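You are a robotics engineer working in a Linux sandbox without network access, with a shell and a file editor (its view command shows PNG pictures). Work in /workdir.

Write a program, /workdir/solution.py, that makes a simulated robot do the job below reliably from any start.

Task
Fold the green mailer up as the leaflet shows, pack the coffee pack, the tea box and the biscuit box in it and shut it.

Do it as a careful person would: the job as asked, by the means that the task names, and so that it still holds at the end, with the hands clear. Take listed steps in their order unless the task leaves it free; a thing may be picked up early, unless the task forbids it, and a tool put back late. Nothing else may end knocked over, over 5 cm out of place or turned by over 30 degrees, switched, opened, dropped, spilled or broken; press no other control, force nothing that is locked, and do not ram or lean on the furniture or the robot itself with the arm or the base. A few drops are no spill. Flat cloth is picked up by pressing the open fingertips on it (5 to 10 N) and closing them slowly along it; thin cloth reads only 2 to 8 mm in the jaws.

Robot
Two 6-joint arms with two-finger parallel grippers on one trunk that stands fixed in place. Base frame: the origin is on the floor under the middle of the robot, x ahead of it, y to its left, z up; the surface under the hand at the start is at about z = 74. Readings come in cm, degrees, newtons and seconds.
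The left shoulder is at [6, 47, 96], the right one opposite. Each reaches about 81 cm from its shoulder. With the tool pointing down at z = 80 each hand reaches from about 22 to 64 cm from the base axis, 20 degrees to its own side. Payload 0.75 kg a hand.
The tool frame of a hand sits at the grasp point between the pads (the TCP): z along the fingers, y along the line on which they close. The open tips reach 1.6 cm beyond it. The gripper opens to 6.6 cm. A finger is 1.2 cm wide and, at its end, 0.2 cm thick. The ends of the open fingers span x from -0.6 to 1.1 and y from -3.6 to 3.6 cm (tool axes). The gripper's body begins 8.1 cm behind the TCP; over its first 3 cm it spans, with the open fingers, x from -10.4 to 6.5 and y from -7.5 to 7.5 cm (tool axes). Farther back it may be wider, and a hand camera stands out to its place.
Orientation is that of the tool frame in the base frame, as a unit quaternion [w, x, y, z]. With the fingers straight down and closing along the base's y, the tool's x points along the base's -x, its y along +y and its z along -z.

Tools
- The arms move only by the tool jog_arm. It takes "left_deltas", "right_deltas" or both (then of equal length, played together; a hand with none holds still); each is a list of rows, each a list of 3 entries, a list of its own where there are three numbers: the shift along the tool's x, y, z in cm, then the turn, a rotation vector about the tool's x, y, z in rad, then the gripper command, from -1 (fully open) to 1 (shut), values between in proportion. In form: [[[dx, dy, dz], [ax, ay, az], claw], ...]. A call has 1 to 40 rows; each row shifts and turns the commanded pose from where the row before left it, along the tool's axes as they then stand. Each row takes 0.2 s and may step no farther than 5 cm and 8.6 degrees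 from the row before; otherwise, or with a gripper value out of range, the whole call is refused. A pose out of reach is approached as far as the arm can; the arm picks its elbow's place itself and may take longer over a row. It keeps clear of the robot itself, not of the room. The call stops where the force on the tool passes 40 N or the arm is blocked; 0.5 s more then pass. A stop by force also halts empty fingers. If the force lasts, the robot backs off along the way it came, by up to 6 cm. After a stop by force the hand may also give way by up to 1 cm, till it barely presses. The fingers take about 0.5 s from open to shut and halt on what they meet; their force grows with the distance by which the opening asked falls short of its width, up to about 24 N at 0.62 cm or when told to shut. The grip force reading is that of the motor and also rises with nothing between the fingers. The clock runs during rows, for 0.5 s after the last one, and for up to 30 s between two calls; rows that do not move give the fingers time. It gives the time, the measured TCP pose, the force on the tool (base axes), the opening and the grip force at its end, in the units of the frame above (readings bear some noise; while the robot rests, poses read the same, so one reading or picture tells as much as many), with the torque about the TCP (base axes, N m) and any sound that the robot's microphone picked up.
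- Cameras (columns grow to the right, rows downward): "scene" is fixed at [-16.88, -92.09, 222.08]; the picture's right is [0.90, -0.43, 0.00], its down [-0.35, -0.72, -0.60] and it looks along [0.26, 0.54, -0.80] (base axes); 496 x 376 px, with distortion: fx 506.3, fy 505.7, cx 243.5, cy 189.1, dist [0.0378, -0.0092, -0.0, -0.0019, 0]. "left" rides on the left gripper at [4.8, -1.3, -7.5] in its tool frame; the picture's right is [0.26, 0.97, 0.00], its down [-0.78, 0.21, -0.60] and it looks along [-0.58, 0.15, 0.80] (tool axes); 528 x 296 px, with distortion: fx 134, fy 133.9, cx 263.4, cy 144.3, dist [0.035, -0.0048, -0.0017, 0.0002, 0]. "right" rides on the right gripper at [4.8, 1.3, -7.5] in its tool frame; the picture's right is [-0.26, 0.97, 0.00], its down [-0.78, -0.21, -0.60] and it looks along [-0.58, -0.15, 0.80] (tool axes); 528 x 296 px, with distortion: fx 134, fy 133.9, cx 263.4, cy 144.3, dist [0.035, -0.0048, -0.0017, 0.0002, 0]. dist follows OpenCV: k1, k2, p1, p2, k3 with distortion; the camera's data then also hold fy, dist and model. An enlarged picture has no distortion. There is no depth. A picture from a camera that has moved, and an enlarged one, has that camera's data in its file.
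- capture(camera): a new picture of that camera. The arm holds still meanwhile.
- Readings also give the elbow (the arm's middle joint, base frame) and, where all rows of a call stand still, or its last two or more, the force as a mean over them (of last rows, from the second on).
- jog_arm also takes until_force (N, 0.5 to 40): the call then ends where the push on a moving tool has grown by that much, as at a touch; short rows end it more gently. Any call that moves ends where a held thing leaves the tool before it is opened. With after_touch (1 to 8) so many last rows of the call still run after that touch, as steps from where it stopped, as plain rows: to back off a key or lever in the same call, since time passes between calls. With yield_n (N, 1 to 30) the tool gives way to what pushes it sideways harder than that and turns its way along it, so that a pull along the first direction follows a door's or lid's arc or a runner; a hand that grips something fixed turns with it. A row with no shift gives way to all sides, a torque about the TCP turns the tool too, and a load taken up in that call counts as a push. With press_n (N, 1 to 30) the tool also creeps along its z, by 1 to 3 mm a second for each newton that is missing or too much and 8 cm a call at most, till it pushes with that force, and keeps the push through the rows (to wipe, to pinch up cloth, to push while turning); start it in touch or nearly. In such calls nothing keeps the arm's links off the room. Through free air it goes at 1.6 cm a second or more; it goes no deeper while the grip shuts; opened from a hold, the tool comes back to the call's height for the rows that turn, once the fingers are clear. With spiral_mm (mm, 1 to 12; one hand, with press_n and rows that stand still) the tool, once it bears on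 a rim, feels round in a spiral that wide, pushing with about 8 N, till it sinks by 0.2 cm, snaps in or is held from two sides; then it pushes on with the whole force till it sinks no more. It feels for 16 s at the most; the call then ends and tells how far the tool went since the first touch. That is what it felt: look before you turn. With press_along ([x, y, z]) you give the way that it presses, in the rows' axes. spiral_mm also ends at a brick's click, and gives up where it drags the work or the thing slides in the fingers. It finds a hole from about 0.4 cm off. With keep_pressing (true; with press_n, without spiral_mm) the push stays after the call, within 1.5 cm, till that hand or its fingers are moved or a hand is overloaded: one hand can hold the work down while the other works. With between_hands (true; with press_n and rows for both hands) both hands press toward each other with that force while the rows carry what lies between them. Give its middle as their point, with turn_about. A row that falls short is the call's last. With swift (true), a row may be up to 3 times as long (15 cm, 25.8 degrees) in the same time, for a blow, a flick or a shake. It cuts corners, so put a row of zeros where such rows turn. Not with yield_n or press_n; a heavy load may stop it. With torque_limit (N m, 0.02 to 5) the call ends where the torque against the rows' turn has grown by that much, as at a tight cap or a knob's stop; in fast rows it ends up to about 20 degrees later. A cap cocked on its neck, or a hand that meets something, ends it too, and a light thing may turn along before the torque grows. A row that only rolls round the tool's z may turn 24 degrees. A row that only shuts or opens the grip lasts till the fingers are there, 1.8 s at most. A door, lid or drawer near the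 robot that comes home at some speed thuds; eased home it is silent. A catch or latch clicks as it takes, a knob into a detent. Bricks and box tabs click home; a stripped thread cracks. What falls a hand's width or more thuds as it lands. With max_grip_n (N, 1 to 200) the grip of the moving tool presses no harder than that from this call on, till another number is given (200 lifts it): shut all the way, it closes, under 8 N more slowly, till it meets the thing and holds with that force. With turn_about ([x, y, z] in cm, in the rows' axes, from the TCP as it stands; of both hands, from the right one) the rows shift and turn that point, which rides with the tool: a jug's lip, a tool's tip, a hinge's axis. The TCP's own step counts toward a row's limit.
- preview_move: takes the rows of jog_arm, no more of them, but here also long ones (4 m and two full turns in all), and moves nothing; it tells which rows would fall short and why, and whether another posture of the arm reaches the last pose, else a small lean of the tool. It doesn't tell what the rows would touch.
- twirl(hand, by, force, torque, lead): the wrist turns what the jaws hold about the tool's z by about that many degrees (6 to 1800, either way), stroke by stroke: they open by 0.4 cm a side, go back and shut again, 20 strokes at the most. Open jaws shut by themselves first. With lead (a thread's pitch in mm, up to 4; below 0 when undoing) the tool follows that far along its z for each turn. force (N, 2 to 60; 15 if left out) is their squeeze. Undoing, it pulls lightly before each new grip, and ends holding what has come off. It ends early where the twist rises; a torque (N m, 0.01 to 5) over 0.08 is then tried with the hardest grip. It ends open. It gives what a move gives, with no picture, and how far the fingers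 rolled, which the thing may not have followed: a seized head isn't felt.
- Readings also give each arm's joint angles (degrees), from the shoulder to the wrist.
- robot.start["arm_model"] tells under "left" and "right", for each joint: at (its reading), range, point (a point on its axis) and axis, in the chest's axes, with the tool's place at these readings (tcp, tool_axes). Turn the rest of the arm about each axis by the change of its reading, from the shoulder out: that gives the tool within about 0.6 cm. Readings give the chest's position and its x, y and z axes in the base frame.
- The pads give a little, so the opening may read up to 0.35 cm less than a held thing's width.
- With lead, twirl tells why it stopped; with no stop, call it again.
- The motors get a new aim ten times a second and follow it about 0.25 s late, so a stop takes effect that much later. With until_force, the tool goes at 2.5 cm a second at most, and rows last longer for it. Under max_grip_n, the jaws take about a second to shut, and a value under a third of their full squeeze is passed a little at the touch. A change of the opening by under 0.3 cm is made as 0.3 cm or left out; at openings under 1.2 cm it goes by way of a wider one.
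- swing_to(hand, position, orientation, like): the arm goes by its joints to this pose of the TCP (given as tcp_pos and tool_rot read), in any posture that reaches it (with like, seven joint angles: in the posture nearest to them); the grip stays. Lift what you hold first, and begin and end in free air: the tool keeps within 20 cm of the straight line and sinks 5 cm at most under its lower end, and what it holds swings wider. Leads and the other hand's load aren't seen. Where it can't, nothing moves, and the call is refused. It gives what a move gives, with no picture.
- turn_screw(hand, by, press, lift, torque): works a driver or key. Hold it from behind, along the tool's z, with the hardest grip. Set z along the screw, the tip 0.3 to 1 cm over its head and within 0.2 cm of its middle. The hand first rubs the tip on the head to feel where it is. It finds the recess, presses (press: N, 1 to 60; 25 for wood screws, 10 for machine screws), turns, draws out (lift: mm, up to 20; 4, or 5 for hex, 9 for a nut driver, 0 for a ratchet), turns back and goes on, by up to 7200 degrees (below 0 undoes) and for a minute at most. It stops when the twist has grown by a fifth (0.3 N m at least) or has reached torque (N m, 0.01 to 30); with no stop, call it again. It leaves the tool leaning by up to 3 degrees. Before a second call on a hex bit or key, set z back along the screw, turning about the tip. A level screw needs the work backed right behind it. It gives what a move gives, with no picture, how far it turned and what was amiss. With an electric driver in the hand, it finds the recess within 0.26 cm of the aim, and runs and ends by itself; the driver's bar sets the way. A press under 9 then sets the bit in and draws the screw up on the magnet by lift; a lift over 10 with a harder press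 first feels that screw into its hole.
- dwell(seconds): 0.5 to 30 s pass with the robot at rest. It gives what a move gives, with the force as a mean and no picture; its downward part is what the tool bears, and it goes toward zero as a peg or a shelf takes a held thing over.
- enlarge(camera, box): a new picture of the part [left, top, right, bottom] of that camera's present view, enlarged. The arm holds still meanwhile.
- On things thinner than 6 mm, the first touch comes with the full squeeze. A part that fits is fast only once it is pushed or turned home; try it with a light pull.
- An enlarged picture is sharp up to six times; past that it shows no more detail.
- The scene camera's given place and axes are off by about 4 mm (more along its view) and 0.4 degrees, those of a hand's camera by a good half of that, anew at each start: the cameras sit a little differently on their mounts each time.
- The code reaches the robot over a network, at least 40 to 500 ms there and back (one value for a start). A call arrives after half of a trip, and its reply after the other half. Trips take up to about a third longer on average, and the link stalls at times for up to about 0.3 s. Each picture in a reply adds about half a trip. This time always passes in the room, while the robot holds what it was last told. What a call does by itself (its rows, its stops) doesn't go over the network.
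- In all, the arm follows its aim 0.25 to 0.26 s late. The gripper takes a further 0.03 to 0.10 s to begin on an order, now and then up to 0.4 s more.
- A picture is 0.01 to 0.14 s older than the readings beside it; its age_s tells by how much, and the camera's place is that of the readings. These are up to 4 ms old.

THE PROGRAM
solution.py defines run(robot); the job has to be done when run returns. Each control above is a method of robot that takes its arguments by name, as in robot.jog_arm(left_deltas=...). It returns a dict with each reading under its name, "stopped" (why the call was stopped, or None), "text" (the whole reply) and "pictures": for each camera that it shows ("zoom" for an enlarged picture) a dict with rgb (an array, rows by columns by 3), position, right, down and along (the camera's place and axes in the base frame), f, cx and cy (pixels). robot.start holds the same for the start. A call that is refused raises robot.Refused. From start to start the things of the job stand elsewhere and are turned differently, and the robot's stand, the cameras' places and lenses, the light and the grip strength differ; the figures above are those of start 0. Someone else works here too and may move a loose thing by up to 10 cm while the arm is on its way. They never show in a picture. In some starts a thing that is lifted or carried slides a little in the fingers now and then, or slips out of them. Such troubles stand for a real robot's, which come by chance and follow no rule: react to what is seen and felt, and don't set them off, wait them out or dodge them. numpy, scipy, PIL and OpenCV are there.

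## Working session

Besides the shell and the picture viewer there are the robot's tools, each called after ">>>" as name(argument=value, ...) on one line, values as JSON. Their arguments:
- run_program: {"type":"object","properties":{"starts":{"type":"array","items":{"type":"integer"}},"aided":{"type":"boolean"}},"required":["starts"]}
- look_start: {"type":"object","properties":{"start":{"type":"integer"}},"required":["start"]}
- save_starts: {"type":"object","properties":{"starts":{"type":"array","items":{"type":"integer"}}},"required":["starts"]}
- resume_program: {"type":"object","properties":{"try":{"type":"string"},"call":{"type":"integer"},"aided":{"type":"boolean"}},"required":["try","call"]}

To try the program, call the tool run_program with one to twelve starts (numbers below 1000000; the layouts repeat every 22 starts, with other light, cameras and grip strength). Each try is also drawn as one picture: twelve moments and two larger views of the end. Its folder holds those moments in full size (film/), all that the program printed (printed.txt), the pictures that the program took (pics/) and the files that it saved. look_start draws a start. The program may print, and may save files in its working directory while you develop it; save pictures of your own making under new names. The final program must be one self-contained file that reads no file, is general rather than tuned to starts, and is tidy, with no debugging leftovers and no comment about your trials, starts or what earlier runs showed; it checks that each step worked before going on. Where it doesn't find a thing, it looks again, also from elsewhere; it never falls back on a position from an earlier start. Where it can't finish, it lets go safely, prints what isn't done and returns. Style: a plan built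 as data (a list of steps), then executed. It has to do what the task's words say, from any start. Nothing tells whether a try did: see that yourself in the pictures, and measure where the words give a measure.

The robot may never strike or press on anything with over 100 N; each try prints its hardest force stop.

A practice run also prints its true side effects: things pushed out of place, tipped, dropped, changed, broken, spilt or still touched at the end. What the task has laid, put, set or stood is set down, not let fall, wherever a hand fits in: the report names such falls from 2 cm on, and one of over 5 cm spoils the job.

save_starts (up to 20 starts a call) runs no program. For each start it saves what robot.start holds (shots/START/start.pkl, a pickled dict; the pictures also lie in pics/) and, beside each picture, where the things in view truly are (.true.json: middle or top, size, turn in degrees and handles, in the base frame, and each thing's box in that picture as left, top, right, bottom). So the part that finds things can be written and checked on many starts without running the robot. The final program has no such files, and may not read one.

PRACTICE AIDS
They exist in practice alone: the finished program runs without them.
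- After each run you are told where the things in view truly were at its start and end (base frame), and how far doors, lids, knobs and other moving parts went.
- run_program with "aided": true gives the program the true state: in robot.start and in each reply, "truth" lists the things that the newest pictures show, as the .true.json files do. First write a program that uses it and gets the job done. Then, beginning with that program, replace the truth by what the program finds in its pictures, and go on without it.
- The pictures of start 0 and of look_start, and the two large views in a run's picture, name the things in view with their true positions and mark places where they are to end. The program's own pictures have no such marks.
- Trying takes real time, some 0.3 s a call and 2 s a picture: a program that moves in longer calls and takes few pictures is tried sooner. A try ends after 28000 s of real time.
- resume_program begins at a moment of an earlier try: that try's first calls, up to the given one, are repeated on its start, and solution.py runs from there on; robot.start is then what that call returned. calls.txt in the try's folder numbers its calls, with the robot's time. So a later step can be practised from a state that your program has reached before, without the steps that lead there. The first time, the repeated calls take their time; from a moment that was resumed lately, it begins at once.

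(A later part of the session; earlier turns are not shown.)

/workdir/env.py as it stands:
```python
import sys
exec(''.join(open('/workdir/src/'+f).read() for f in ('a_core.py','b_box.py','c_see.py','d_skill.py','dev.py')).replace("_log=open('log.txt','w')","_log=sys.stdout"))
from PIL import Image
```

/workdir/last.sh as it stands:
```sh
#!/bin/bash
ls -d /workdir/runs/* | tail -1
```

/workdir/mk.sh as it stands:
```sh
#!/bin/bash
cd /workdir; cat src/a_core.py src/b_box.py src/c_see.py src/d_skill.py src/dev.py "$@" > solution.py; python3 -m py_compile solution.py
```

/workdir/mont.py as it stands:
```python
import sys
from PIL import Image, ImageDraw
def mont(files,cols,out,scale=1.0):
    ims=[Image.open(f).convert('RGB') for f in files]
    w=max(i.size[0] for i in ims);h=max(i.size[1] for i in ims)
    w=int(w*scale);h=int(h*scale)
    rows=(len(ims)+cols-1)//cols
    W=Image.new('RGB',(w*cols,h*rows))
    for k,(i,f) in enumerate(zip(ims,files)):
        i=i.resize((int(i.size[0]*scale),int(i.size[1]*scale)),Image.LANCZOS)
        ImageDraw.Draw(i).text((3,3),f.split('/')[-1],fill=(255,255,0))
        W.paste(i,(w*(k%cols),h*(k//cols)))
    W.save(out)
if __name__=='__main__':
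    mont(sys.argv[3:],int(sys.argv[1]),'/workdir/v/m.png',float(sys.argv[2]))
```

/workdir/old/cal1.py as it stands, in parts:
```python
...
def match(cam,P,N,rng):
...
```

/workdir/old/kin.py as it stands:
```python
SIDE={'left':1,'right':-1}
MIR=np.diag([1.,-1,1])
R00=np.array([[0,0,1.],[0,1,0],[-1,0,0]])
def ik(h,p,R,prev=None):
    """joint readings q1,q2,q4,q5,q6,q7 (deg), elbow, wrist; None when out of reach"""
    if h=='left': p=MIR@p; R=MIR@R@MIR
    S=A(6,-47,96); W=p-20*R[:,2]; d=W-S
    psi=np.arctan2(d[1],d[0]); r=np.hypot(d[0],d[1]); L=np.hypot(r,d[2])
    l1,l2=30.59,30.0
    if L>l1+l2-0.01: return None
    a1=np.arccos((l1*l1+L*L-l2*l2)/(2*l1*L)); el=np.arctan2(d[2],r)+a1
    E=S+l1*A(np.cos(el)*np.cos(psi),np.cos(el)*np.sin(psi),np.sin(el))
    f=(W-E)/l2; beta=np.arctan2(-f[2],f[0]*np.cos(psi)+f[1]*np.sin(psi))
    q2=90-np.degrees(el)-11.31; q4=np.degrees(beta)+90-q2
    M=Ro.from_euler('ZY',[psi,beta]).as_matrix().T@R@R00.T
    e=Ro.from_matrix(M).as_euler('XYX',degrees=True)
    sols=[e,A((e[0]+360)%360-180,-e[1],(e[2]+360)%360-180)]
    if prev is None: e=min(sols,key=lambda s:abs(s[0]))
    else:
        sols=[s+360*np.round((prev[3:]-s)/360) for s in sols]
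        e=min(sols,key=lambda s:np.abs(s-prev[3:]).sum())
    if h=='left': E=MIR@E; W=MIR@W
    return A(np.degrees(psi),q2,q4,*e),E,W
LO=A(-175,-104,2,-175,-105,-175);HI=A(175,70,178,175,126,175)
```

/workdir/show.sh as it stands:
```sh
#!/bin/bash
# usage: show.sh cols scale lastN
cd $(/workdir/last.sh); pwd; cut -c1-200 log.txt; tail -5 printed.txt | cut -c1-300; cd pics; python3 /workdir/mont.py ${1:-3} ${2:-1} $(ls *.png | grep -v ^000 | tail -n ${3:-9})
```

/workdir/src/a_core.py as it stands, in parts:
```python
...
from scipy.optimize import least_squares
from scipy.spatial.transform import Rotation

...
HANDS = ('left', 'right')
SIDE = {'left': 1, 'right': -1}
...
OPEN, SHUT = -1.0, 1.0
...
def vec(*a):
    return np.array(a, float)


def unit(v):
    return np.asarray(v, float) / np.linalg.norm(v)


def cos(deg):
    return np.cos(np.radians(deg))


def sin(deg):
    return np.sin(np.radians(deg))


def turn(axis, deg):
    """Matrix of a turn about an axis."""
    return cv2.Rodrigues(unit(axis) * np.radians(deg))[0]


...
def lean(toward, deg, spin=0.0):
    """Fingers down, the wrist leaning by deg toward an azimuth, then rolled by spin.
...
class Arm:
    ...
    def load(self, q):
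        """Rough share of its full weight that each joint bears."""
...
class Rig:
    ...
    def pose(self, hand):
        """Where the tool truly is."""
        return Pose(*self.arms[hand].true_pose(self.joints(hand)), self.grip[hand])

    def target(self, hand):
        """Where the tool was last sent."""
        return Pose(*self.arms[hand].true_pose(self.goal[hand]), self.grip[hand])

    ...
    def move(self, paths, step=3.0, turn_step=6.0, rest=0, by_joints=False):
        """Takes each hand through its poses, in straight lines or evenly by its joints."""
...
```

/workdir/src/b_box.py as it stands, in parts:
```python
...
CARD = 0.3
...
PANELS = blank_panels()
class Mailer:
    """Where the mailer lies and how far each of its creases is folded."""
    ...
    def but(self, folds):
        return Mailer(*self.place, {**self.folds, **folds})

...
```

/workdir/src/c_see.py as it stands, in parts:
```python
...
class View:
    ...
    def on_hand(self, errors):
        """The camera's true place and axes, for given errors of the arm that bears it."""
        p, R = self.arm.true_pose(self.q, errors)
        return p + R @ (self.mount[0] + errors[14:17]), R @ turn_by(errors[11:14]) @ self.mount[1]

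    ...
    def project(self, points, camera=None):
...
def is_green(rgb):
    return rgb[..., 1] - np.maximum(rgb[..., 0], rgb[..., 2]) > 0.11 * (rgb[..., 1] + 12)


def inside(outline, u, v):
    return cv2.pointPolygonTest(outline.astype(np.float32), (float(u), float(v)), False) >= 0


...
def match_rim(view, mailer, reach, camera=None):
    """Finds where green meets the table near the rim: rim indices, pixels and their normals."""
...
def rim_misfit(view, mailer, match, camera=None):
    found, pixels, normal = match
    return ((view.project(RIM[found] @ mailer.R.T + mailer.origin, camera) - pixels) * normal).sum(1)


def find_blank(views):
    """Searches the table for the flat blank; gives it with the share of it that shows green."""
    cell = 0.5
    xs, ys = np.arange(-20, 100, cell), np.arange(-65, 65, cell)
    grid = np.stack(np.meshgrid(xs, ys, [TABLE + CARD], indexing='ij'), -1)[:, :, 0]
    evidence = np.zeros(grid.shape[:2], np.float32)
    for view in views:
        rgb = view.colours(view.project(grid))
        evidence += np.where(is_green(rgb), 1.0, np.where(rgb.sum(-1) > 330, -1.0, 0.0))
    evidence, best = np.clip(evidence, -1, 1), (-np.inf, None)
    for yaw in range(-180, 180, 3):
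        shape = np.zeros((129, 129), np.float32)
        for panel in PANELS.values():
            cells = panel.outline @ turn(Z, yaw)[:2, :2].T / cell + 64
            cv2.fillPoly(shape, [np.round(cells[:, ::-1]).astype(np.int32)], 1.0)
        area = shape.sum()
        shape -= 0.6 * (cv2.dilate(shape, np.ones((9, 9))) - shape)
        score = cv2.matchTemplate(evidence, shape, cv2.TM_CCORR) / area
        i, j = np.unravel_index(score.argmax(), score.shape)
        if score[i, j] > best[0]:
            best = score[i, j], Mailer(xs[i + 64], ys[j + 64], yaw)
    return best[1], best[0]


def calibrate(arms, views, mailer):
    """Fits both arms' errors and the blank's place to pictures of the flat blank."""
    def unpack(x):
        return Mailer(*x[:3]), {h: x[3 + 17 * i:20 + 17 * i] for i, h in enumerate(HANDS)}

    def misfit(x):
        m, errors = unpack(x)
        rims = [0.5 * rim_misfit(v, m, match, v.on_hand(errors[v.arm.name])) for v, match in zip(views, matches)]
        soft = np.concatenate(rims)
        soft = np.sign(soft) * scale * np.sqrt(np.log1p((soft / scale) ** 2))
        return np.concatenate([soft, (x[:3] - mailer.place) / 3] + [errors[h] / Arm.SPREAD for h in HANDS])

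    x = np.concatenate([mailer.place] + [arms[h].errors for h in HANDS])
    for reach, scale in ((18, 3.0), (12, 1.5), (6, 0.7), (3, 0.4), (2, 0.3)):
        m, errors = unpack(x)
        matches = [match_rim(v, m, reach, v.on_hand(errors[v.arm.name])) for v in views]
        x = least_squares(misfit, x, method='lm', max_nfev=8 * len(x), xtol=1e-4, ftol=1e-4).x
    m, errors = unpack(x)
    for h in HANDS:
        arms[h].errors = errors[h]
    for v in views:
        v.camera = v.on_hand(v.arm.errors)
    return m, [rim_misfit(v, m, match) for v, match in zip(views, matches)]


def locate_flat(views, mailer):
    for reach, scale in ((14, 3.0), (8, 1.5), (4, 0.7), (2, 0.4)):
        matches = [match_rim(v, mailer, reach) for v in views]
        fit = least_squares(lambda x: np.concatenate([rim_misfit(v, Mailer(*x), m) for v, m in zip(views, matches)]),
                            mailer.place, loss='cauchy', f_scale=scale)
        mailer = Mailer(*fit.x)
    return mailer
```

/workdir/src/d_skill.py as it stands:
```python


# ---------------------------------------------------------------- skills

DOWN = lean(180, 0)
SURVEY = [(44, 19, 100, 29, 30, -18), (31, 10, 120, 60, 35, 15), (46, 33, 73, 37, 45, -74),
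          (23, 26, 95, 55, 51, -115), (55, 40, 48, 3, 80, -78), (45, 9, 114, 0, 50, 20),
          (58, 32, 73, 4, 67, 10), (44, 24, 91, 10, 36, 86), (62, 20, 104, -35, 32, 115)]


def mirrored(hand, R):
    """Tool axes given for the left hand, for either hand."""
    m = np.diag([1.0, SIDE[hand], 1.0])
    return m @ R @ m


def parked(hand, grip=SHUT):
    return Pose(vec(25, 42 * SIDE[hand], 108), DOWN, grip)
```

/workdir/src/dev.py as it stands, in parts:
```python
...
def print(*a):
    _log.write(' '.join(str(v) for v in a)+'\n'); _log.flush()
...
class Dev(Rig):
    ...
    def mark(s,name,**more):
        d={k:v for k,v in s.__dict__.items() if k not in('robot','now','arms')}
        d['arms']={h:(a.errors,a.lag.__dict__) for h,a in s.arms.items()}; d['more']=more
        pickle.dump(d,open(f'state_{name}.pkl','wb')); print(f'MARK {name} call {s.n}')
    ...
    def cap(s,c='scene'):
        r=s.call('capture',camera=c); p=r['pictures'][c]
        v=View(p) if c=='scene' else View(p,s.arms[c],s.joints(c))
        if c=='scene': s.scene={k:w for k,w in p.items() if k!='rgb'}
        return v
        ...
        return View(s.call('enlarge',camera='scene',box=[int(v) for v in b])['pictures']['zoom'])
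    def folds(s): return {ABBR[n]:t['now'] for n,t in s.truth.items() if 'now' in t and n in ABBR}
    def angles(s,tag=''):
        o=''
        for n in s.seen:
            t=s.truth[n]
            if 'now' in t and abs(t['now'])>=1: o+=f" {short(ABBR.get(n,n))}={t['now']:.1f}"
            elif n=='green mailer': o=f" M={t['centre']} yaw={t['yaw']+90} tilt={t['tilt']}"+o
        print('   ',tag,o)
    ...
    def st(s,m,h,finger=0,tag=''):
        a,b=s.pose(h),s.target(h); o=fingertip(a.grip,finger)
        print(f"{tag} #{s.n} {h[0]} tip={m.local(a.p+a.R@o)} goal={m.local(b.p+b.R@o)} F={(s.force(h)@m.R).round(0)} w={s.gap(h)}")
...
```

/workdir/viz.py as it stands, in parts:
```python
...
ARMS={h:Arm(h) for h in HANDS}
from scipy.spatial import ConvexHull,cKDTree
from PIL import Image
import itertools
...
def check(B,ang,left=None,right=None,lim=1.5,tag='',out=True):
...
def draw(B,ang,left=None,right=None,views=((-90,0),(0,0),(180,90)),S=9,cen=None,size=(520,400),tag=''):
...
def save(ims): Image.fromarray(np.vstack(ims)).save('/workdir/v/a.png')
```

>>> resume_program(try="012_start5", call=53, aided=true)

```text
start 5: the program ran to its end; ended at 171 s after 59 calls; force stops 0; side effects: none; picture: runs/016_start5/film.png
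truly, at the start (base frame, cm): green mailer middle [28.8, 5.4, 74.1], turned -80.0 degrees; coffee pack middle [33.4, 35.1, 75.6], turned -163.0 degrees; green mailer inside top [29.2, 5.5, 74.3], turned -80.0 degrees; tea box middle [45.6, 30.5, 75.5], turned -164.0 degrees; biscuit box middle [27.5, -37.1, 75.3], turned -123.0 degrees; green mailer right outer wall middle [31.1, -7.9, 74.1], turned to 0.0 degrees (shut 90.0, open 0.0); green mailer right back ear middle [40.0, -5.6, 74.1], turned to 0.0 degrees (shut 90.0, open 0.0); green mailer right wall top middle [31.7, -11.3, 74.1], turned to 0.0 degrees (shut 90.0, open 0.0); green mailer right inner wall middle [32.3, -14.7, 74.1], turned to 0.0 degrees (shut 90.0, open 0.0); green mailer right front ear middle [22.0, -8.7, 74.1], turned to -0.0 degrees (shut 90.0, open 0.0); green mailer back wall middle [38.0, 7.0, 74.1], turned to -0.0 degrees (shut 90.0, open 0.0); green mailer right lid wing middle [49.1, -2.8, 74.1], turned to 0.0 degrees (shut 90.0, open 0.0); green mailer front wall middle [19.7, 3.9, 74.1], turned to 0.0 degrees (shut 90.0, open 0.0); green mailer left back ear middle [35.7, 19.5, 74.1], turned to 0.0 degrees (shut 90.0, open 0.0); green mailer lid middle [47.0, 8.5, 74.1], turned to -0.0 degrees (shut 90.0, open 0.0); green mailer left inner wall middle [25.4, 25.5, 74.1], turned to 0.0 degrees (shut 90.0, open 0.0)
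truly, at the end (base frame, cm): green mailer middle [30.4, -1.8, 74.1], turned -85.0 degrees; coffee pack middle [33.4, 35.1, 75.6], turned -163.0 degrees; green mailer inside top [30.8, -1.7, 74.3], turned -85.0 degrees; tea box middle [45.6, 30.5, 75.5], turned -164.0 degrees; biscuit box middle [27.5, -37.1, 75.3], turned -123.0 degrees; green mailer right inner wall middle [32.2, -22.1, 74.3], turned to 1.1 degrees (shut 90.0, open 0.0); green mailer left outer wall middle [29.2, 11.7, 74.2], turned to 0.0 degrees (shut 90.0, open 0.0); green mailer right wall top middle [31.9, -18.7, 74.2], turned to 1.0 degrees (shut 90.0, open 0.0); green mailer front wall middle [21.1, -2.6, 74.2], turned to 0.1 degrees (shut 90.0, open 0.0); green mailer back wall middle [39.6, -0.9, 74.1], turned to -0.0 degrees (shut 90.0, open 0.0); green mailer left wall top middle [28.9, 15.1, 74.2], turned to -0.0 degrees (shut 90.0, open 0.0); green mailer left front ear middle [20.1, 10.1, 74.2], turned to 0.0 degrees (shut 90.0, open 0.0); green mailer left back ear middle [38.4, 11.7, 74.2], turned to 0.1 degrees (shut 90.0, open 0.0); green mailer right outer wall middle [31.6, -15.2, 74.2], turned to 0.1 degrees (shut 90.0, open 0.0); green mailer left inner wall middle [28.5, 18.6, 74.2], turned to -0.0 degrees (shut 90.0, open 0.0); green mailer right back ear middle [40.6, -13.6, 74.9], turned to 14.8 degrees (shut 90.0, open 0.0)
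truly, parts that move: green mailer right outer wall turns from 90 (shut) to 0 (open) degrees: 0 at the start, 0 to 2.1 on the way, 0.1 at the end; green mailer right back ear turns from 90 (shut) to 0 (open) degrees: 0 at the start, 0 to 39.4 on the way, 14.8 at the end; green mailer right wall top turns from 90 (shut) to 0 (open) degrees: 0 at the start, 0 to 1.7 on the way, 1 at the end; green mailer right inner wall turns from 90 (shut) to 0 (open) degrees: 0 at the start, 0 to 1.6 on the way, 1.1 at the end; green mailer right front ear turns from 90 (shut) to 0 (open) degrees: -0 at the start, -0 to -0 on the way, 0 at the end; green mailer back wall turns from 90 (shut) to 0 (open) degrees: -0 at the start, -0 to -0 on the way, -0 at the end; green mailer right lid wing turns from 90 (shut) to 0 (open) degrees: 0 at the start, 0 to 40.7 on the way, 15.3 at the end; green mailer front wall turns from 90 (shut) to 0 (open) degrees: 0 at the start, 0 to 0.2 on the way, 0.1 at the end
```

```bash
cd /workdir && cat $(./last.sh)/log.txt | cut -c1-150
```

```text
 #57 l tip=[19.74  5.28  0.32] goal=[19.8   5.    0.35] F=[ 4. -4. 18.] w=0.0
 #57 r tip=[ 19.59 -15.63  -0.09] goal=[ 19.8  -15.45   0.05] F=[-6. -3.  5.] w=6.57
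 #58 r tip=[ 20.06 -14.62   0.05] goal=[ 19.8  -14.65   0.05] F=[ -4. -13.   2.] w=6.61
 #59 r tip=[ 19.78 -14.63   0.17] goal=[ 19.8  -14.64   0.41] F=[  3. -11.  -4.] w=6.61
      M=[30.5, -2.1, 74.2] yaw=6.0 tilt=0
 #61 r tip=[ 19.84 -14.59   0.46] goal=[ 19.8  -14.61   0.79] F=[ 7. -9. -3.] w=6.61
      M=[30.5, -2.1, 74.2] yaw=6.0 tilt=0 RW=3.0
 #63 r tip=[ 19.77 -14.51   0.96] goal=[ 19.8  -14.53   1.26] F=[ 2. -9. -4.] w=6.61
      M=[30.5, -2.1, 74.2] yaw=6.0 tilt=0 RW=9.2
 #65 r tip=[ 19.74 -14.29   1.56] goal=[ 19.8  -14.38   1.81] F=[ 9. -8. -3.] w=6.61
      M=[30.5, -2.1, 74.2] yaw=6.0 tilt=0 RW=15.6
 #67 r tip=[ 19.68 -14.17   1.94] goal=[ 19.8  -14.14   2.43] F=[ 1. -8. -2.] w=6.61
      M=[30.5, -2.0, 74.2] yaw=6.0 tilt=0 RW=19.6
 #69 r tip=[ 19.59 -13.9    2.53] goal=[ 19.8  -13.66   3.26] F=[ 1. -9. -1.] w=6.61
      M=[30.5, -1.9, 74.2] yaw=5.0 tilt=0 RW=27.0
 #71 r tip=[ 19.58 -13.17   3.54] goal=[ 19.8  -13.05   3.99] F=[-0. -7.  1.] w=6.61
      M=[30.5, -1.9, 74.2] yaw=5.0 tilt=0 RW=40.7
      M=[30.5, -1.9, 74.2] yaw=5.0 tilt=0 RW=15.3
 #76 l tip=[8.61 5.07 0.31] goal=[8.8  5.   0.35] F=[ 4. -5. 25.] w=0.0
 #76 r tip=[  8.7  -16.64   0.09] goal=[  8.8  -16.6    0.05] F=[2. 1. 4.] w=6.57
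 #77 r tip=[  8.8  -15.59   0.13] goal=[  8.8  -15.8    0.05] F=[ -0. -10.  -4.] w=6.61
 #78 r tip=[  8.69 -15.62   0.21] goal=[  8.8  -15.79   0.42] F=[  0. -10.  -5.] w=6.61
      M=[30.5, -1.9, 74.2] yaw=5.0 tilt=0 RW=15.3
 #80 r tip=[  8.65 -15.52   0.59] goal=[  8.8  -15.76   0.83] F=[ 2. -9. -5.] w=6.61
      M=[30.5, -1.9, 74.2] yaw=5.0 tilt=0 RBE=4.5 RW=15.3
 #82 r tip=[  8.69 -15.45   1.28] goal=[  8.8  -15.67   1.33] F=[-0. -8. -4.] w=6.61
      M=[30.5, -1.9, 74.2] yaw=5.0 tilt=0 RBE=11.0 RW=15.3
 #84 r tip=[  8.68 -15.29   1.78] goal=[  8.8  -15.52   1.91] F=[ 2. -8. -3.] w=6.61
      M=[30.5, -1.9, 74.2] yaw=5.0 tilt=0 RBE=16.5 RW=15.3
 #86 r tip=[  8.65 -14.99   2.5 ] goal=[  8.8  -15.26   2.57] F=[ 1. -5. -3.] w=6.61
      M=[30.5, -1.9, 74.2] yaw=5.0 tilt=0 RBE=24.3 RW=15.3
 #88 r tip=[  8.57 -14.52   3.31] goal=[  8.8  -14.75   3.45] F=[ 1. -5. -2.] w=6.61
      M=[30.4, -1.9, 74.2] yaw=5.0 tilt=0 RBE=33.5 RW=15.3
 #90 r tip=[  8.52 -14.17   3.76] goal=[  8.8  -14.1    4.22] F=[ 1. -4. -2.] w=6.61
      M=[30.4, -1.9, 74.2] yaw=5.0 tilt=0 RBE=39.4 RW=15.3
      M=[30.4, -1.8, 74.2] yaw=5.0 tilt=0 RBE=14.8 RW=15.3
 #95 l tip=[-0.13  5.23  0.27] goal=[-0.    5.    0.35] F=[ 3. -7. 24.] w=0.0
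 #95 r tip=[  0.15 -24.51   0.07] goal=[  0.   -24.32   0.05] F=[-4. -0.  4.] w=6.57
 #96 r tip=[ -0.01 -23.12   0.14] goal=[  0.   -23.52   0.05] F=[-6. -6.  4.] w=6.61
 #97 r tip=[  0.09 -23.09   0.44] goal=[ -0.   -23.51   0.44] F=[-0. -5. -5.] w=6.61
      M=[30.4, -1.8, 74.1] yaw=5.0 tilt=0 RBE=14.8
 #99 r tip=[  0.02 -23.06   1.02] goal=[ -0.   -23.47   0.88] F=[ 7. -3. -5.] w=6.61
      M=[30.4, -1.8, 74.1] yaw=5.0 tilt=0 RIW=1.6 RWT=1.7 ROW=2.1 RBE=14.8
 #101 r tip=[ -0.3  -22.79   1.47] goal=[  0.   -23.38   1.41] F=[ 6.  1. -5.] w=6.57
      M=[30.4, -1.8, 74.1] yaw=5.0 tilt=0 RIW=1.1 RWT=1.0 RBE=14.8
 #103 r tip=[ -0.48 -22.61   2.02] goal=[ -0.   -23.22   2.04] F=[ 5.  2. -5.] w=6.57
      M=[30.4, -1.8, 74.1] yaw=5.0 tilt=0 RIW=1.1 RWT=1.0 RBE=14.8
 #105 r tip=[ -0.9  -22.42   2.62] goal=[  0.   -22.94   2.74] F=[ 1.  1. -4.] w=6.57
      M=[30.4, -1.8, 74.1] yaw=5.0 tilt=0 RIW=1.1 RWT=1.0 RBE=14.8
 #107 r tip=[ -0.84 -21.91   3.46] goal=[ -0.   -22.4    3.68] F=[ 2.  1. -6.] w=6.57
      M=[30.4, -1.8, 74.1] yaw=5.0 tilt=0 RIW=1.1 RWT=1.0 RBE=14.8
 #109 r tip=[ -0.53 -21.39   4.17] goal=[  0.  -21.7   4.5] F=[-1. -1. -4.] w=6.57
      M=[30.4, -1.8, 74.1] yaw=5.0 tilt=0 RIW=1.1 RWT=1.0 RBE=14.8
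      M=[30.4, -1.8, 74.1] yaw=5.0 tilt=0 RIW=1.1 RWT=1.0 RBE=14.8
```

```bash
cd /workdir && python3 - <<'EOF'
s=open('src/c_see.py').read()
a=s.index("def inside(outline"); b=s.index("def find_blank")
s=s[:a]+'''def panel_edges(spacing=0.5):
    """Points along the panels' outlines: panel number, place and outward direction in the blank."""
    samples = []
    for i, panel in enumerate(PANELS.values()):
        middle = panel.outline.mean(0)
        for a, b in zip(panel.outline, np.roll(panel.outline, -1, 0)):
            out = unit([b[1] - a[1], a[0] - b[0]])
            out *= np.sign(out @ (a - middle))
            count = max(1, int(np.linalg.norm(b - a) / spacing))
            samples += [(i, *(a + (b - a) * t), *out) for t in (np.arange(count) + 0.5) / count]
    samples = np.array(samples)
    flat = np.zeros((len(samples), 1))
    return samples[:, 0].astype(int), np.hstack([samples[:, 1:3], flat]), np.hstack([samples[:, 3:], flat])


EDGE_PANEL, EDGE_AT, EDGE_OUT = panel_edges()
HULLS = [ConvexHull(panel.outline).equations for panel in PANELS.values()]
Match = namedtuple('Match', 'panel at pixel normal')


def placed(frames, panel, at):
    """Points of the flat blank, carried along by their panels."""
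    turns, shifts = map(np.array, zip(*frames.values()))
    return np.einsum('nij,nj->ni', turns[panel], at) + shifts[panel]


def first_hit(frames, origin, rays):
    """Along each ray, the number of the first panel that it meets (-1: none) and how far it is."""
    which, far = np.full(len(rays), -1), np.full(len(rays), np.inf)
    for i, ((R, t), hull) in enumerate(zip(frames.values(), HULLS)):
        o, d = (origin - t) @ R, rays @ R
        s = (CARD / 2 - o[2]) / np.where(np.abs(d[:, 2]) < 1e-9, 1e-9, d[:, 2])
        meets = ((o[:2] + s[:, None] * d[:, :2]) @ hull[:, :2].T + hull[:, 2]).max(1) < 0.1
        meets &= (s > 0) & (s < far)
        which[meets], far[meets] = i, s[meets]
    return which, far


def silhouette(view, mailer, camera):
    """The edge points that stand out against the room: panel, place, pixel and outward normal."""
    frames, origin = mailer.frames(), camera[0]
    middle = EDGE_AT + Z * CARD / 2
    points = placed(frames, EDGE_PANEL, middle)
    out, along, up = (placed(frames, EDGE_PANEL, middle + d) - points for d in (EDGE_OUT, np.cross(EDGE_OUT, Z), Z))
    rays = points - origin
    far = np.linalg.norm(rays, axis=1, keepdims=True)
    beside = np.cross(along, rays)
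    beside *= np.sign((beside * out).sum(1, keepdims=True)) / np.linalg.norm(beside, axis=1, keepdims=True)
    free = rays @ camera[1][:, 2] > 0.4 * far[:, 0]
    for gap in (0.25, 0.25 + 2.5 * far / view.focus[0]):
        free &= first_hit(frames, origin, rays + beside * gap)[0] < 0
    face = np.sign((beside * up).sum(1, keepdims=True)) * CARD / 2
    points, at = (points + face * up)[free], (middle + face * Z)[free]
    pixel = view.project(points, camera)
    run = view.project(points + 0.05 * along[free], camera) - pixel
    normal = run[:, ::-1] * (1, -1) / (np.linalg.norm(run, axis=1, keepdims=True) + 1e-9)
    normal *= np.sign(((view.project(points + 0.05 * beside[free], camera) - pixel) * normal).sum(1, keepdims=True))
    return Match(EDGE_PANEL[free], at, pixel, normal)


def match_edges(view, mailer, reach, camera=None):
    """Finds where the green ends within so many pixels of the mailer's silhouette."""
    guess = silhouette(view, mailer, camera or view.camera)
    steps = np.arange(-reach - 3, reach + 3.01, 0.5)
    colours = view.colours(guess.pixel[:, None] + steps[None, :, None] * guess.normal[:, None])
    found, offsets = [], []
    for i, (g, c) in enumerate(zip(is_green(colours), colours)):
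        ends = [k for k in np.flatnonzero(g[:-1] & ~g[1:]) if 6 <= k < len(g) - 7
                and g[k - 5:k].all() and not g[k + 2:k + 7].any() and c[k + 6].sum() > 1.25 * c[k - 5].sum()]
        if ends:
            k = min(ends, key=lambda k: abs(steps[k]))
            rise = c[k + 6] - c[k - 5]
            share = np.clip((c[k - 5:k + 7] - c[k - 5]) @ rise / (rise @ rise), 0, 1)
            found.append(i)
            offsets.append(steps[k + 6] - 0.5 * (share.sum() - 0.5))
    panel, at, pixel, normal = (a[np.array(found, int)] for a in guess)
    return Match(panel, at, pixel + normal * np.reshape(offsets, (-1, 1)), normal)


def misfit(view, frames, match, camera=None):
    return ((view.project(placed(frames, match.panel, match.at), camera) - match.pixel) * match.normal).sum(1)


def tamed(errors, scale):
    """Errors with the weight of the large ones cut down."""
    return np.sign(errors) * scale * np.sqrt(np.log1p((errors / scale) ** 2))


'''+s[b:]
s=s.replace('''    def misfit(x):
        m, errors = unpack(x)
        rims = [0.5 * rim_misfit(v, m, match, v.on_hand(errors[v.arm.name])) for v, match in zip(views, matches)]
        soft = np.concatenate(rims)
        soft = np.sign(soft) * scale * np.sqrt(np.log1p((soft / scale) ** 2))
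        return np.concatenate([soft, ''','''    def residuals(x):
        m, errors = unpack(x)
        frames = m.frames()
        edges = [misfit(v, frames, match, v.on_hand(errors[v.arm.name])) for v, match in zip(views, matches)]
        return np.concatenate([tamed(0.5 * np.concatenate(edges), scale), ''')
s=s.replace("match_rim(v, m, reach, v.on_hand","match_edges(v, m, reach, v.on_hand").replace("least_squares(misfit, x","least_squares(residuals, x").replace("[rim_misfit(v, m, match) for","[misfit(v, m.frames(), match) for")
s=s[:s.index("def locate_flat")]+'''def fit_mailer(views, mailer, loose=None, spread=(1.0, 1.0, 3.0), reaches=(12, 7, 4, 2)):
    """Fits the mailer's place, and the folds named in loose (name: spread), to pictures."""
    loose = loose or {}
    start = np.r_[mailer.place, [mailer.folds[n] for n in loose]]
    spread = np.r_[spread, list(loose.values())]

    def unpack(x):
        return Mailer(*x[:3], {**mailer.folds, **dict(zip(loose, x[3:]))})

    def residuals(x):
        frames = unpack(x).frames()
        edges = np.concatenate([misfit(v, frames, match) for v, match in zip(views, matches)])
        return np.r_[tamed(0.5 * edges, reach / 6), (x - start) / spread]

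    x = start
    for reach in reaches:
        matches = [match_edges(v, unpack(x), reach) for v in views]
        x = least_squares(residuals, x, method='lm', xtol=1e-4, ftol=1e-4).x
    return unpack(x)
'''
open('src/c_see.py','w').write(s)
s=open('src/a_core.py').read(); s=s.replace("from scipy.spatial.transform","from scipy.spatial import ConvexHull\nfrom scipy.spatial.transform"); open('src/a_core.py','w').write(s)
s=open('src/dev.py').read()
s=s.replace("    def folds(s)","""    def see(s,m,cams=HANDS,tag=''):
        V=[]
        for c in cams: V.append(s.cap(c)); s.angles(tag+c[0])
        m=fit_mailer(V,m.but(s.folds())); print('    place',m.place)
        pickle.dump(([(v.rgb.astype(np.uint8),{k:w for k,w in v.__dict__.items() if k not in('rgb','arm')}) for v in V],m.place,m.folds),open(f'see_{s.n}.pkl','wb'))
        return m
    def folds(s)""")
s=s.replace("abs(t['now'])>=1:","abs(t['now'])>=1 and abs(t['now']-s.__dict__.setdefault('said',{}).get(n,0))>0.9:").replace("={t['now']:.1f}\"","={t['now']:.0f}\"; s.said[n]=t['now']").replace("and abs(t['now'])>=1 and","and")
s=s.replace("""o=f" M={t['centre']} yaw={t['yaw']+90} tilt={t['tilt']}"+o""","""o=f" M={t['centre'][:2]} {t['yaw']+90:.0f}"+(f" TILT={t['tilt']}" if t['tilt'] else '')+o""")
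open('src/dev.py','w').write(s)
EOF
python3 t1.py | tail -8
cat > e.py <<'EOF'
def poke(x,m,h,at,out,r,top=45,N=12):
    """at: point on the crease (u,v); out: azimuth of the free edge"""
    d=vec(cos(out),sin(out),0); R=lean(out,22,-90*SIDE[h]); f=SIDE[h]; c=vec(*at,0)
    E=lambda rad,w,push=(0,0,0):m.pose(c+d*rad+Z*w,R,OPEN,f,push)
    r+=0.1
    x.move({h:E(r+.8,6)},by_joints=True)
    x.move({h:[E(r+.8,1),E(r+.8,0.05),E(r+.8,0.05,-2*Z)]},step=1.5,rest=1); x.st(m,h,f)
    x.move({h:[E(r,0.05,-2*Z),E(r,0.05,-N*d-2*Z)]},step=0.3,rest=1); x.st(m,h,f)
    x.move({h:[E(r*cos(t),0.15+r*sin(t),-N*(d*cos(t)+Z*sin(t))+2*(Z*cos(t)-d*sin(t))*(t>0)) for t in np.linspace(0,top,9)]},step=0.4,rest=1); x.st(m,h,f)
    x.move({h:[E(r*cos(top),0.15+r*sin(top)),E((r+1.5)*cos(top),0.15+(r+1.5)*sin(top)),E(r+2,6)]},step=1.5)
def hold(x,m,h,u,v,R,F=20):
    x.move({h:m.pose((u,v,8),R)},by_joints=True)
    x.move({h:[m.pose((u,v,1.5),R),m.pose((u,v,.35),R),m.pose((u,v,.35),R,push=(0,0,-F))]},step=2,rest=1)
def release(x,h,up=8):
    t=x.target(h); x.move({h:[t,t._replace(p=t.p+Z*up)]})
def main(x):
    m=Mailer(*x.load('/workdir/runs/012_start5/state_drag.pkl')['m'])
    m=x.see(m)
    hold(x,m,'left',19.8,5,lean(90,20))
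    poke(x,m,'right',(19.8,-9.18),-90,5.37)
    release(x,'left'); m=x.see(m)
    hold(x,m,'left',-1,5,lean(90,20))
    def F(th,v=-11.3,w=0.35):
        return m.pose(vec(6.15,0,.15)+turn(-Y,th)@(vec(19.8,v,w)-vec(6.15,0,.15)),lean(-90,58,90),OPEN,-1)
    x.move({'right':[F(0,-16,5),F(0,-16,1),F(0,-16)]},rest=1); x.st(m,'right',-1)
    x.move({'right':F(0)},step=1,rest=1); x.st(m,'right',-1); x.cap('right'); x.angles()
    for a,b in ((0,15),(15,40),(40,65)):
        x.move({'right':[F(t) for t in np.linspace(a,b,6)[1:]]},rest=1); x.st(m,'right',-1); x.cap('right'); x.angles(); x.cap('left'); x.angles()
    x.move({'right':[F(55),F(40),F(30),F(28,-18)]},rest=1); release(x,'left',10); m=x.see(m); x.cap(); x.angles()
    x.mark('bw1',m=m.place)
EOF
./mk.sh e.py
```

```text
[ 0.04  0.12  0.1   1.11 -1.7  -1.97 -0.27 -0.07  0.03 -0.14  0.03  0.1  -0.29  0.01  0.18  0.03 -0.26]
[ 0.62  0.5  -0.36 -3.35  0.65  1.46 -0.21 -0.33 -0.04  0.14 -0.09  0.06  0.02  0.02 -0.17 -0.05  0.16]
[29.05  5.09  9.42] 9.785029649734497 0.28146788552683705
left [ 0.01  0.05  0.08 -0.01  0.03  0.11 -0.06  0.04  0.07 -0.01  0.04  0.1 ]
right [-0.04  0.01  0.01  0.02 -0.01  0.02  0.01 -0.02 -0.01  0.   -0.01  0.01]
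[29.08  5.12  9.31] 9.15906047821045 0.322703534018465
left [ 0.06  0.01 -0.01  0.   -0.01 -0.    0.05  0.02  0.02  0.   -0.01 -0.01]
right [ 0.04 -0.03  0.07 -0.02 -0.01  0.1  -0.02 -0.02  0.09 -0.01 -0.03  0.09]
```

>>> resume_program(try="012_start5", call=53, aided=true)

```text
start 5: the program ran to its end; ended at 154 s after 31 calls; force stops 0; side effects: none; picture: runs/017_start5/film.png
truly, at the start (base frame, cm): green mailer middle [28.8, 5.4, 74.1], turned -80.0 degrees; coffee pack middle [33.4, 35.1, 75.6], turned -163.0 degrees; green mailer inside top [29.2, 5.5, 74.3], turned -80.0 degrees; tea box middle [45.6, 30.5, 75.5], turned -164.0 degrees; biscuit box middle [27.5, -37.1, 75.3], turned -123.0 degrees; green mailer right outer wall middle [31.1, -7.9, 74.1], turned to 0.0 degrees (shut 90.0, open 0.0); green mailer right back ear middle [40.0, -5.6, 74.1], turned to 0.0 degrees (shut 90.0, open 0.0); green mailer right wall top middle [31.7, -11.3, 74.1], turned to 0.0 degrees (shut 90.0, open 0.0); green mailer right inner wall middle [32.3, -14.7, 74.1], turned to 0.0 degrees (shut 90.0, open 0.0); green mailer right front ear middle [22.0, -8.7, 74.1], turned to -0.0 degrees (shut 90.0, open 0.0); green mailer back wall middle [38.0, 7.0, 74.1], turned to -0.0 degrees (shut 90.0, open 0.0); green mailer right lid wing middle [49.1, -2.8, 74.1], turned to 0.0 degrees (shut 90.0, open 0.0); green mailer front wall middle [19.7, 3.9, 74.1], turned to 0.0 degrees (shut 90.0, open 0.0); green mailer left back ear middle [35.7, 19.5, 74.1], turned to 0.0 degrees (shut 90.0, open 0.0); green mailer lid middle [47.0, 8.5, 74.1], turned to -0.0 degrees (shut 90.0, open 0.0); green mailer left inner wall middle [25.4, 25.5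, 74.1], turned to 0.0 degrees (shut 90.0, open 0.0)
truly, at the end (base frame, cm): green mailer middle [30.5, -2.1, 74.2], turned -84.0 degrees; coffee pack middle [33.4, 35.1, 75.6], turned -163.0 degrees; green mailer inside top [30.9, -2.0, 74.3], turned -84.0 degrees; tea box middle [45.6, 30.5, 75.5], turned -164.0 degrees; biscuit box middle [27.5, -37.1, 75.3], turned -123.0 degrees; green mailer right lid wing middle [49.1, -11.6, 79.0], turned to 23.3 degrees (shut 90.0, open 0.0); green mailer right back ear middle [40.7, -13.9, 75.1], turned to 0.0 degrees (shut 90.0, open 0.0); green mailer left outer wall middle [29.1, 11.3, 74.2], turned to 0.0 degrees (shut 90.0, open 0.0); green mailer front wall middle [21.3, -3.0, 74.2], turned to 0.1 degrees (shut 90.0, open 0.0); green mailer back wall middle [39.6, -1.2, 75.2], turned to 18.5 degrees (shut 90.0, open 0.0); green mailer left front ear middle [20.1, 9.7, 74.2], turned to 0.0 degrees (shut 90.0, open 0.0); green mailer left back ear middle [38.2, 11.5, 75.1], turned to 0.1 degrees (shut 90.0, open 0.0); green mailer lid middle [48.2, -0.3, 78.1], turned to 0.2 degrees (shut 90.0, open 0.0); green mailer left inner wall middle [28.4, 18.2, 74.2], turned to -0.0 degrees (shut 90.0, open 0.0); green mailer tuck flap middle [56.5, 0.5, 80.9], turned to 0.2 degrees (shut 90.0, open 0.0); green mailer right wall top middle [32.2, -19.0, 74.2], turned to -0.0 degrees (shut 90.0, open 0.0)
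truly, parts that move: green mailer right outer wall turns from 90 (shut) to 0 (open) degrees: 0 at the start, 0 to 0.1 on the way, 0.1 at the end; green mailer right back ear turns from 90 (shut) to 0 (open) degrees: 0 at the start, 0 to 0 on the way, 0 at the end; green mailer right wall top turns from 90 (shut) to 0 (open) degrees: 0 at the start, 0 to 0 on the way, -0 at the end; green mailer right inner wall turns from 90 (shut) to 0 (open) degrees: 0 at the start, 0 to 0 on the way, -0 at the end; green mailer right front ear turns from 90 (shut) to 0 (open) degrees: -0 at the start, -0 to -0 on the way, 0 at the end; green mailer back wall turns from 90 (shut) to 0 (open) degrees: -0 at the start, -0 to 51.8 on the way, 18.5 at the end; green mailer right lid wing turns from 90 (shut) to 0 (open) degrees: 0 at the start, 0 to 48.6 on the way, 23.3 at the end; green mailer front wall turns from 90 (shut) to 0 (open) degrees: 0 at the start, 0 to 0.2 on the way, 0.1 at the end
```

```bash
cd /workdir && ./show.sh 4 0.7 8
```

```text
/workdir/runs/017_start5
    l  M=[30.5, -2.2] 6
    r  M=[30.5, -2.2] 6
    place [30.74 -2.41  5.34]
 #59 r tip=[ 19.66 -15.63  -0.07] goal=[ 19.8  -15.45   0.05] F=[2. 0. 6.] w=6.57
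 #60 r tip=[ 19.62 -14.69  -0.06] goal=[ 19.8  -14.65   0.05] F=[ -0. -13.   5.] w=6.61
 #61 r tip=[ 19.67 -12.9    4.  ] goal=[ 19.8  -13.05   4.02] F=[ 1. -7.  0.] w=6.61
    l  M=[30.5, -2.1] 6 RW=21
    r  M=[30.5, -2.1] 6
    place [30.72 -2.61  5.83]
 #68 r tip=[ 19.79 -16.15   0.41] goal=[ 19.8  -16.     0.35] F=[-8. -1.  4.] w=6.57
 #69 r tip=[ 19.79 -11.4    0.3 ] goal=[ 19.8  -11.3    0.35] F=[-9. -2.  2.] w=6.57
      M=[30.5, -2.1] 6
 #71 r tip=[ 19.31 -11.42   3.47] goal=[ 19.28 -11.3    3.88] F=[ 9.  3. -7.] w=6.61
      M=[30.5, -2.1] 6 RW=32 BW=9 LID=4
      M=[30.5, -2.1] 6
 #74 r tip=[ 16.51 -11.7    8.56] goal=[ 16.48 -11.3    9.08] F=[ 9.  1. -7.] w=6.61
      M=[30.5, -2.1] 6 RW=43 BW=28 LID=8
      M=[30.5, -2.1] 6
 #77 r tip=[ 12.1  -11.75  12.2 ] goal=[ 11.74 -11.3   12.61] F=[10.  0. -6.] w=6.61
      M=[30.5, -2.1] 6 RW=46 BW=52
      M=[30.5, -2.1] 6
    l  M=[30.5, -2.1] 6 RW=23 BW=18 LID=0
    r  M=[30.5, -2.1] 6
    place [30.87 -2.67  5.44]
      M=[30.5, -2.1] 6
MARK bw1 call 84
```

View /workdir/v/m.png

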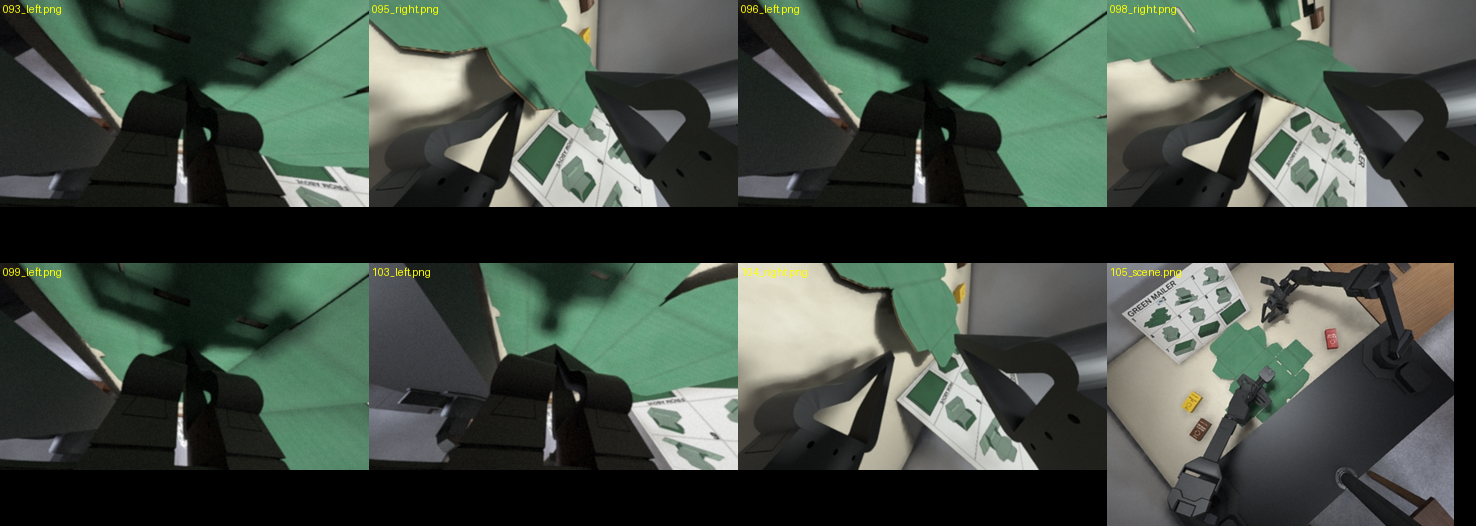

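```bash
cd /workdir && cat > t2.py <<'EOF'
exec(open('viz.py').read())
m=Mailer(31,0,0); ims=[]
for hold in (m.pose((-3.5,8,0.3),lean(90,48,0)),):
  for th in (0,20,45,70,90,110):
    v=np.interp(th,[5,30],[-11.3,-7.5]); sp=np.interp(th,[15,90],[90,0])
    tip=vec(6.15,0,.15)+turn(-Y,th)@vec(12.35,v,0.0)
    P=m.pose(tip,lean(-90,58,sp),OPEN,-1)
    f={'back wall':th+6*(th>0),'lid':-12*(th>0),'right wing':35}
    check(m,f,hold,P,tag=f'{th}',lim=2.2)
    if th in(110,): ims.append(draw(m,f,hold,P))
save(ims)
EOF
python3 t2.py | sed 's/l.fing.-FLOOR -0.1; //g'
```

```text
0 l:q=[ 47.  35. 127. -59. -36.  22.]; l.fing+-LOW 0.4; l.fing--FW 1.6; l.fing--LFE 1.8; l.fing--LOW 0.4; l.cam-table 1.6; l.cam-LWT 1.9; l.cam-LIW 1.3; r:q=[ 24.  51.  86.  81.  52. -37.]; r.fing--LID 1.8; r.fing--RW 1.0; r.rail-table 1.8; HH (99,)
20 l:q=[ 47.  35. 127. -59. -36.  22.]; l.fing+-LOW 0.4; l.fing--FW 1.6; l.fing--LFE 1.8; l.fing--LOW 0.4; l.cam-table 1.6; l.cam-LWT 1.9; l.cam-LIW 1.3; r:q=[ 27.  45.  87.  80.  50. -37.]; r.fing--LID -0.1; r.fing--RW -0.1; HH (99,)
45 l:q=[ 47.  35. 127. -59. -36.  22.]; l.fing+-LOW 0.4; l.fing--FW 1.6; l.fing--LFE 1.8; l.fing--LOW 0.4; l.cam-table 1.6; l.cam-LWT 1.9; l.cam-LIW 1.3; r:q=[ 31.  35.  97.  82.  47. -67.]; r.fing--LID -0.1; r.fing--RW -0.1; r.rail-RW 2.1; HH (99,)
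70 l:q=[ 47.  35. 127. -59. -36.  22.]; l.fing+-LOW 0.4; l.fing--FW 1.6; l.fing--LFE 1.8; l.fing--LOW 0.4; l.cam-table 1.6; l.cam-LWT 1.9; l.cam-LIW 1.3; r:q=[  34.   26.  111.   89.   45. -102.]; r.fing--LID -0.1; r.fing--FLAP 2.1; r.fing--RW -0.1; r.rail-RW 2.2; HH (99,)
90 l:q=[ 47.  35. 127. -59. -36.  22.]; l.fing+-LOW 0.4; l.fing--FW 1.6; l.fing--LFE 1.8; l.fing--LOW 0.4; l.rail-LBE 1.9; l.rail-LW 2.1; l.cam-table 1.6; l.cam-LWT 1.9; l.cam-LIW 1.3; r:q=[ 37.  21. 121. -83. -43.  46.]; r.fing--LID -0.1; r.fing--FLAP 1.8; r.fing--RW -0.1; HH (99,)
110 l:q=[ 47.  35. 127. -59. -36.  22.]; l.fing+-LOW 0.4; l.fing--FW 1.6; l.fing--LFE 1.8; l.fing--LOW 0.4; l.rail-LBE 1.4; l.rail-LW 0.2; l.cam-table 1.6; l.cam-LWT 1.9; l.cam-LIW 1.3; l.d405-LID 1.7; l.d405-FLAP 1.8; l.d405-LW 1.8; r:q=[ 42.  19. 128. -73. -41.  38.]; r.fing--LID -0.1; r.fing--FLAP 2.2; r.fing--RW -0.1; HH (99,)
```

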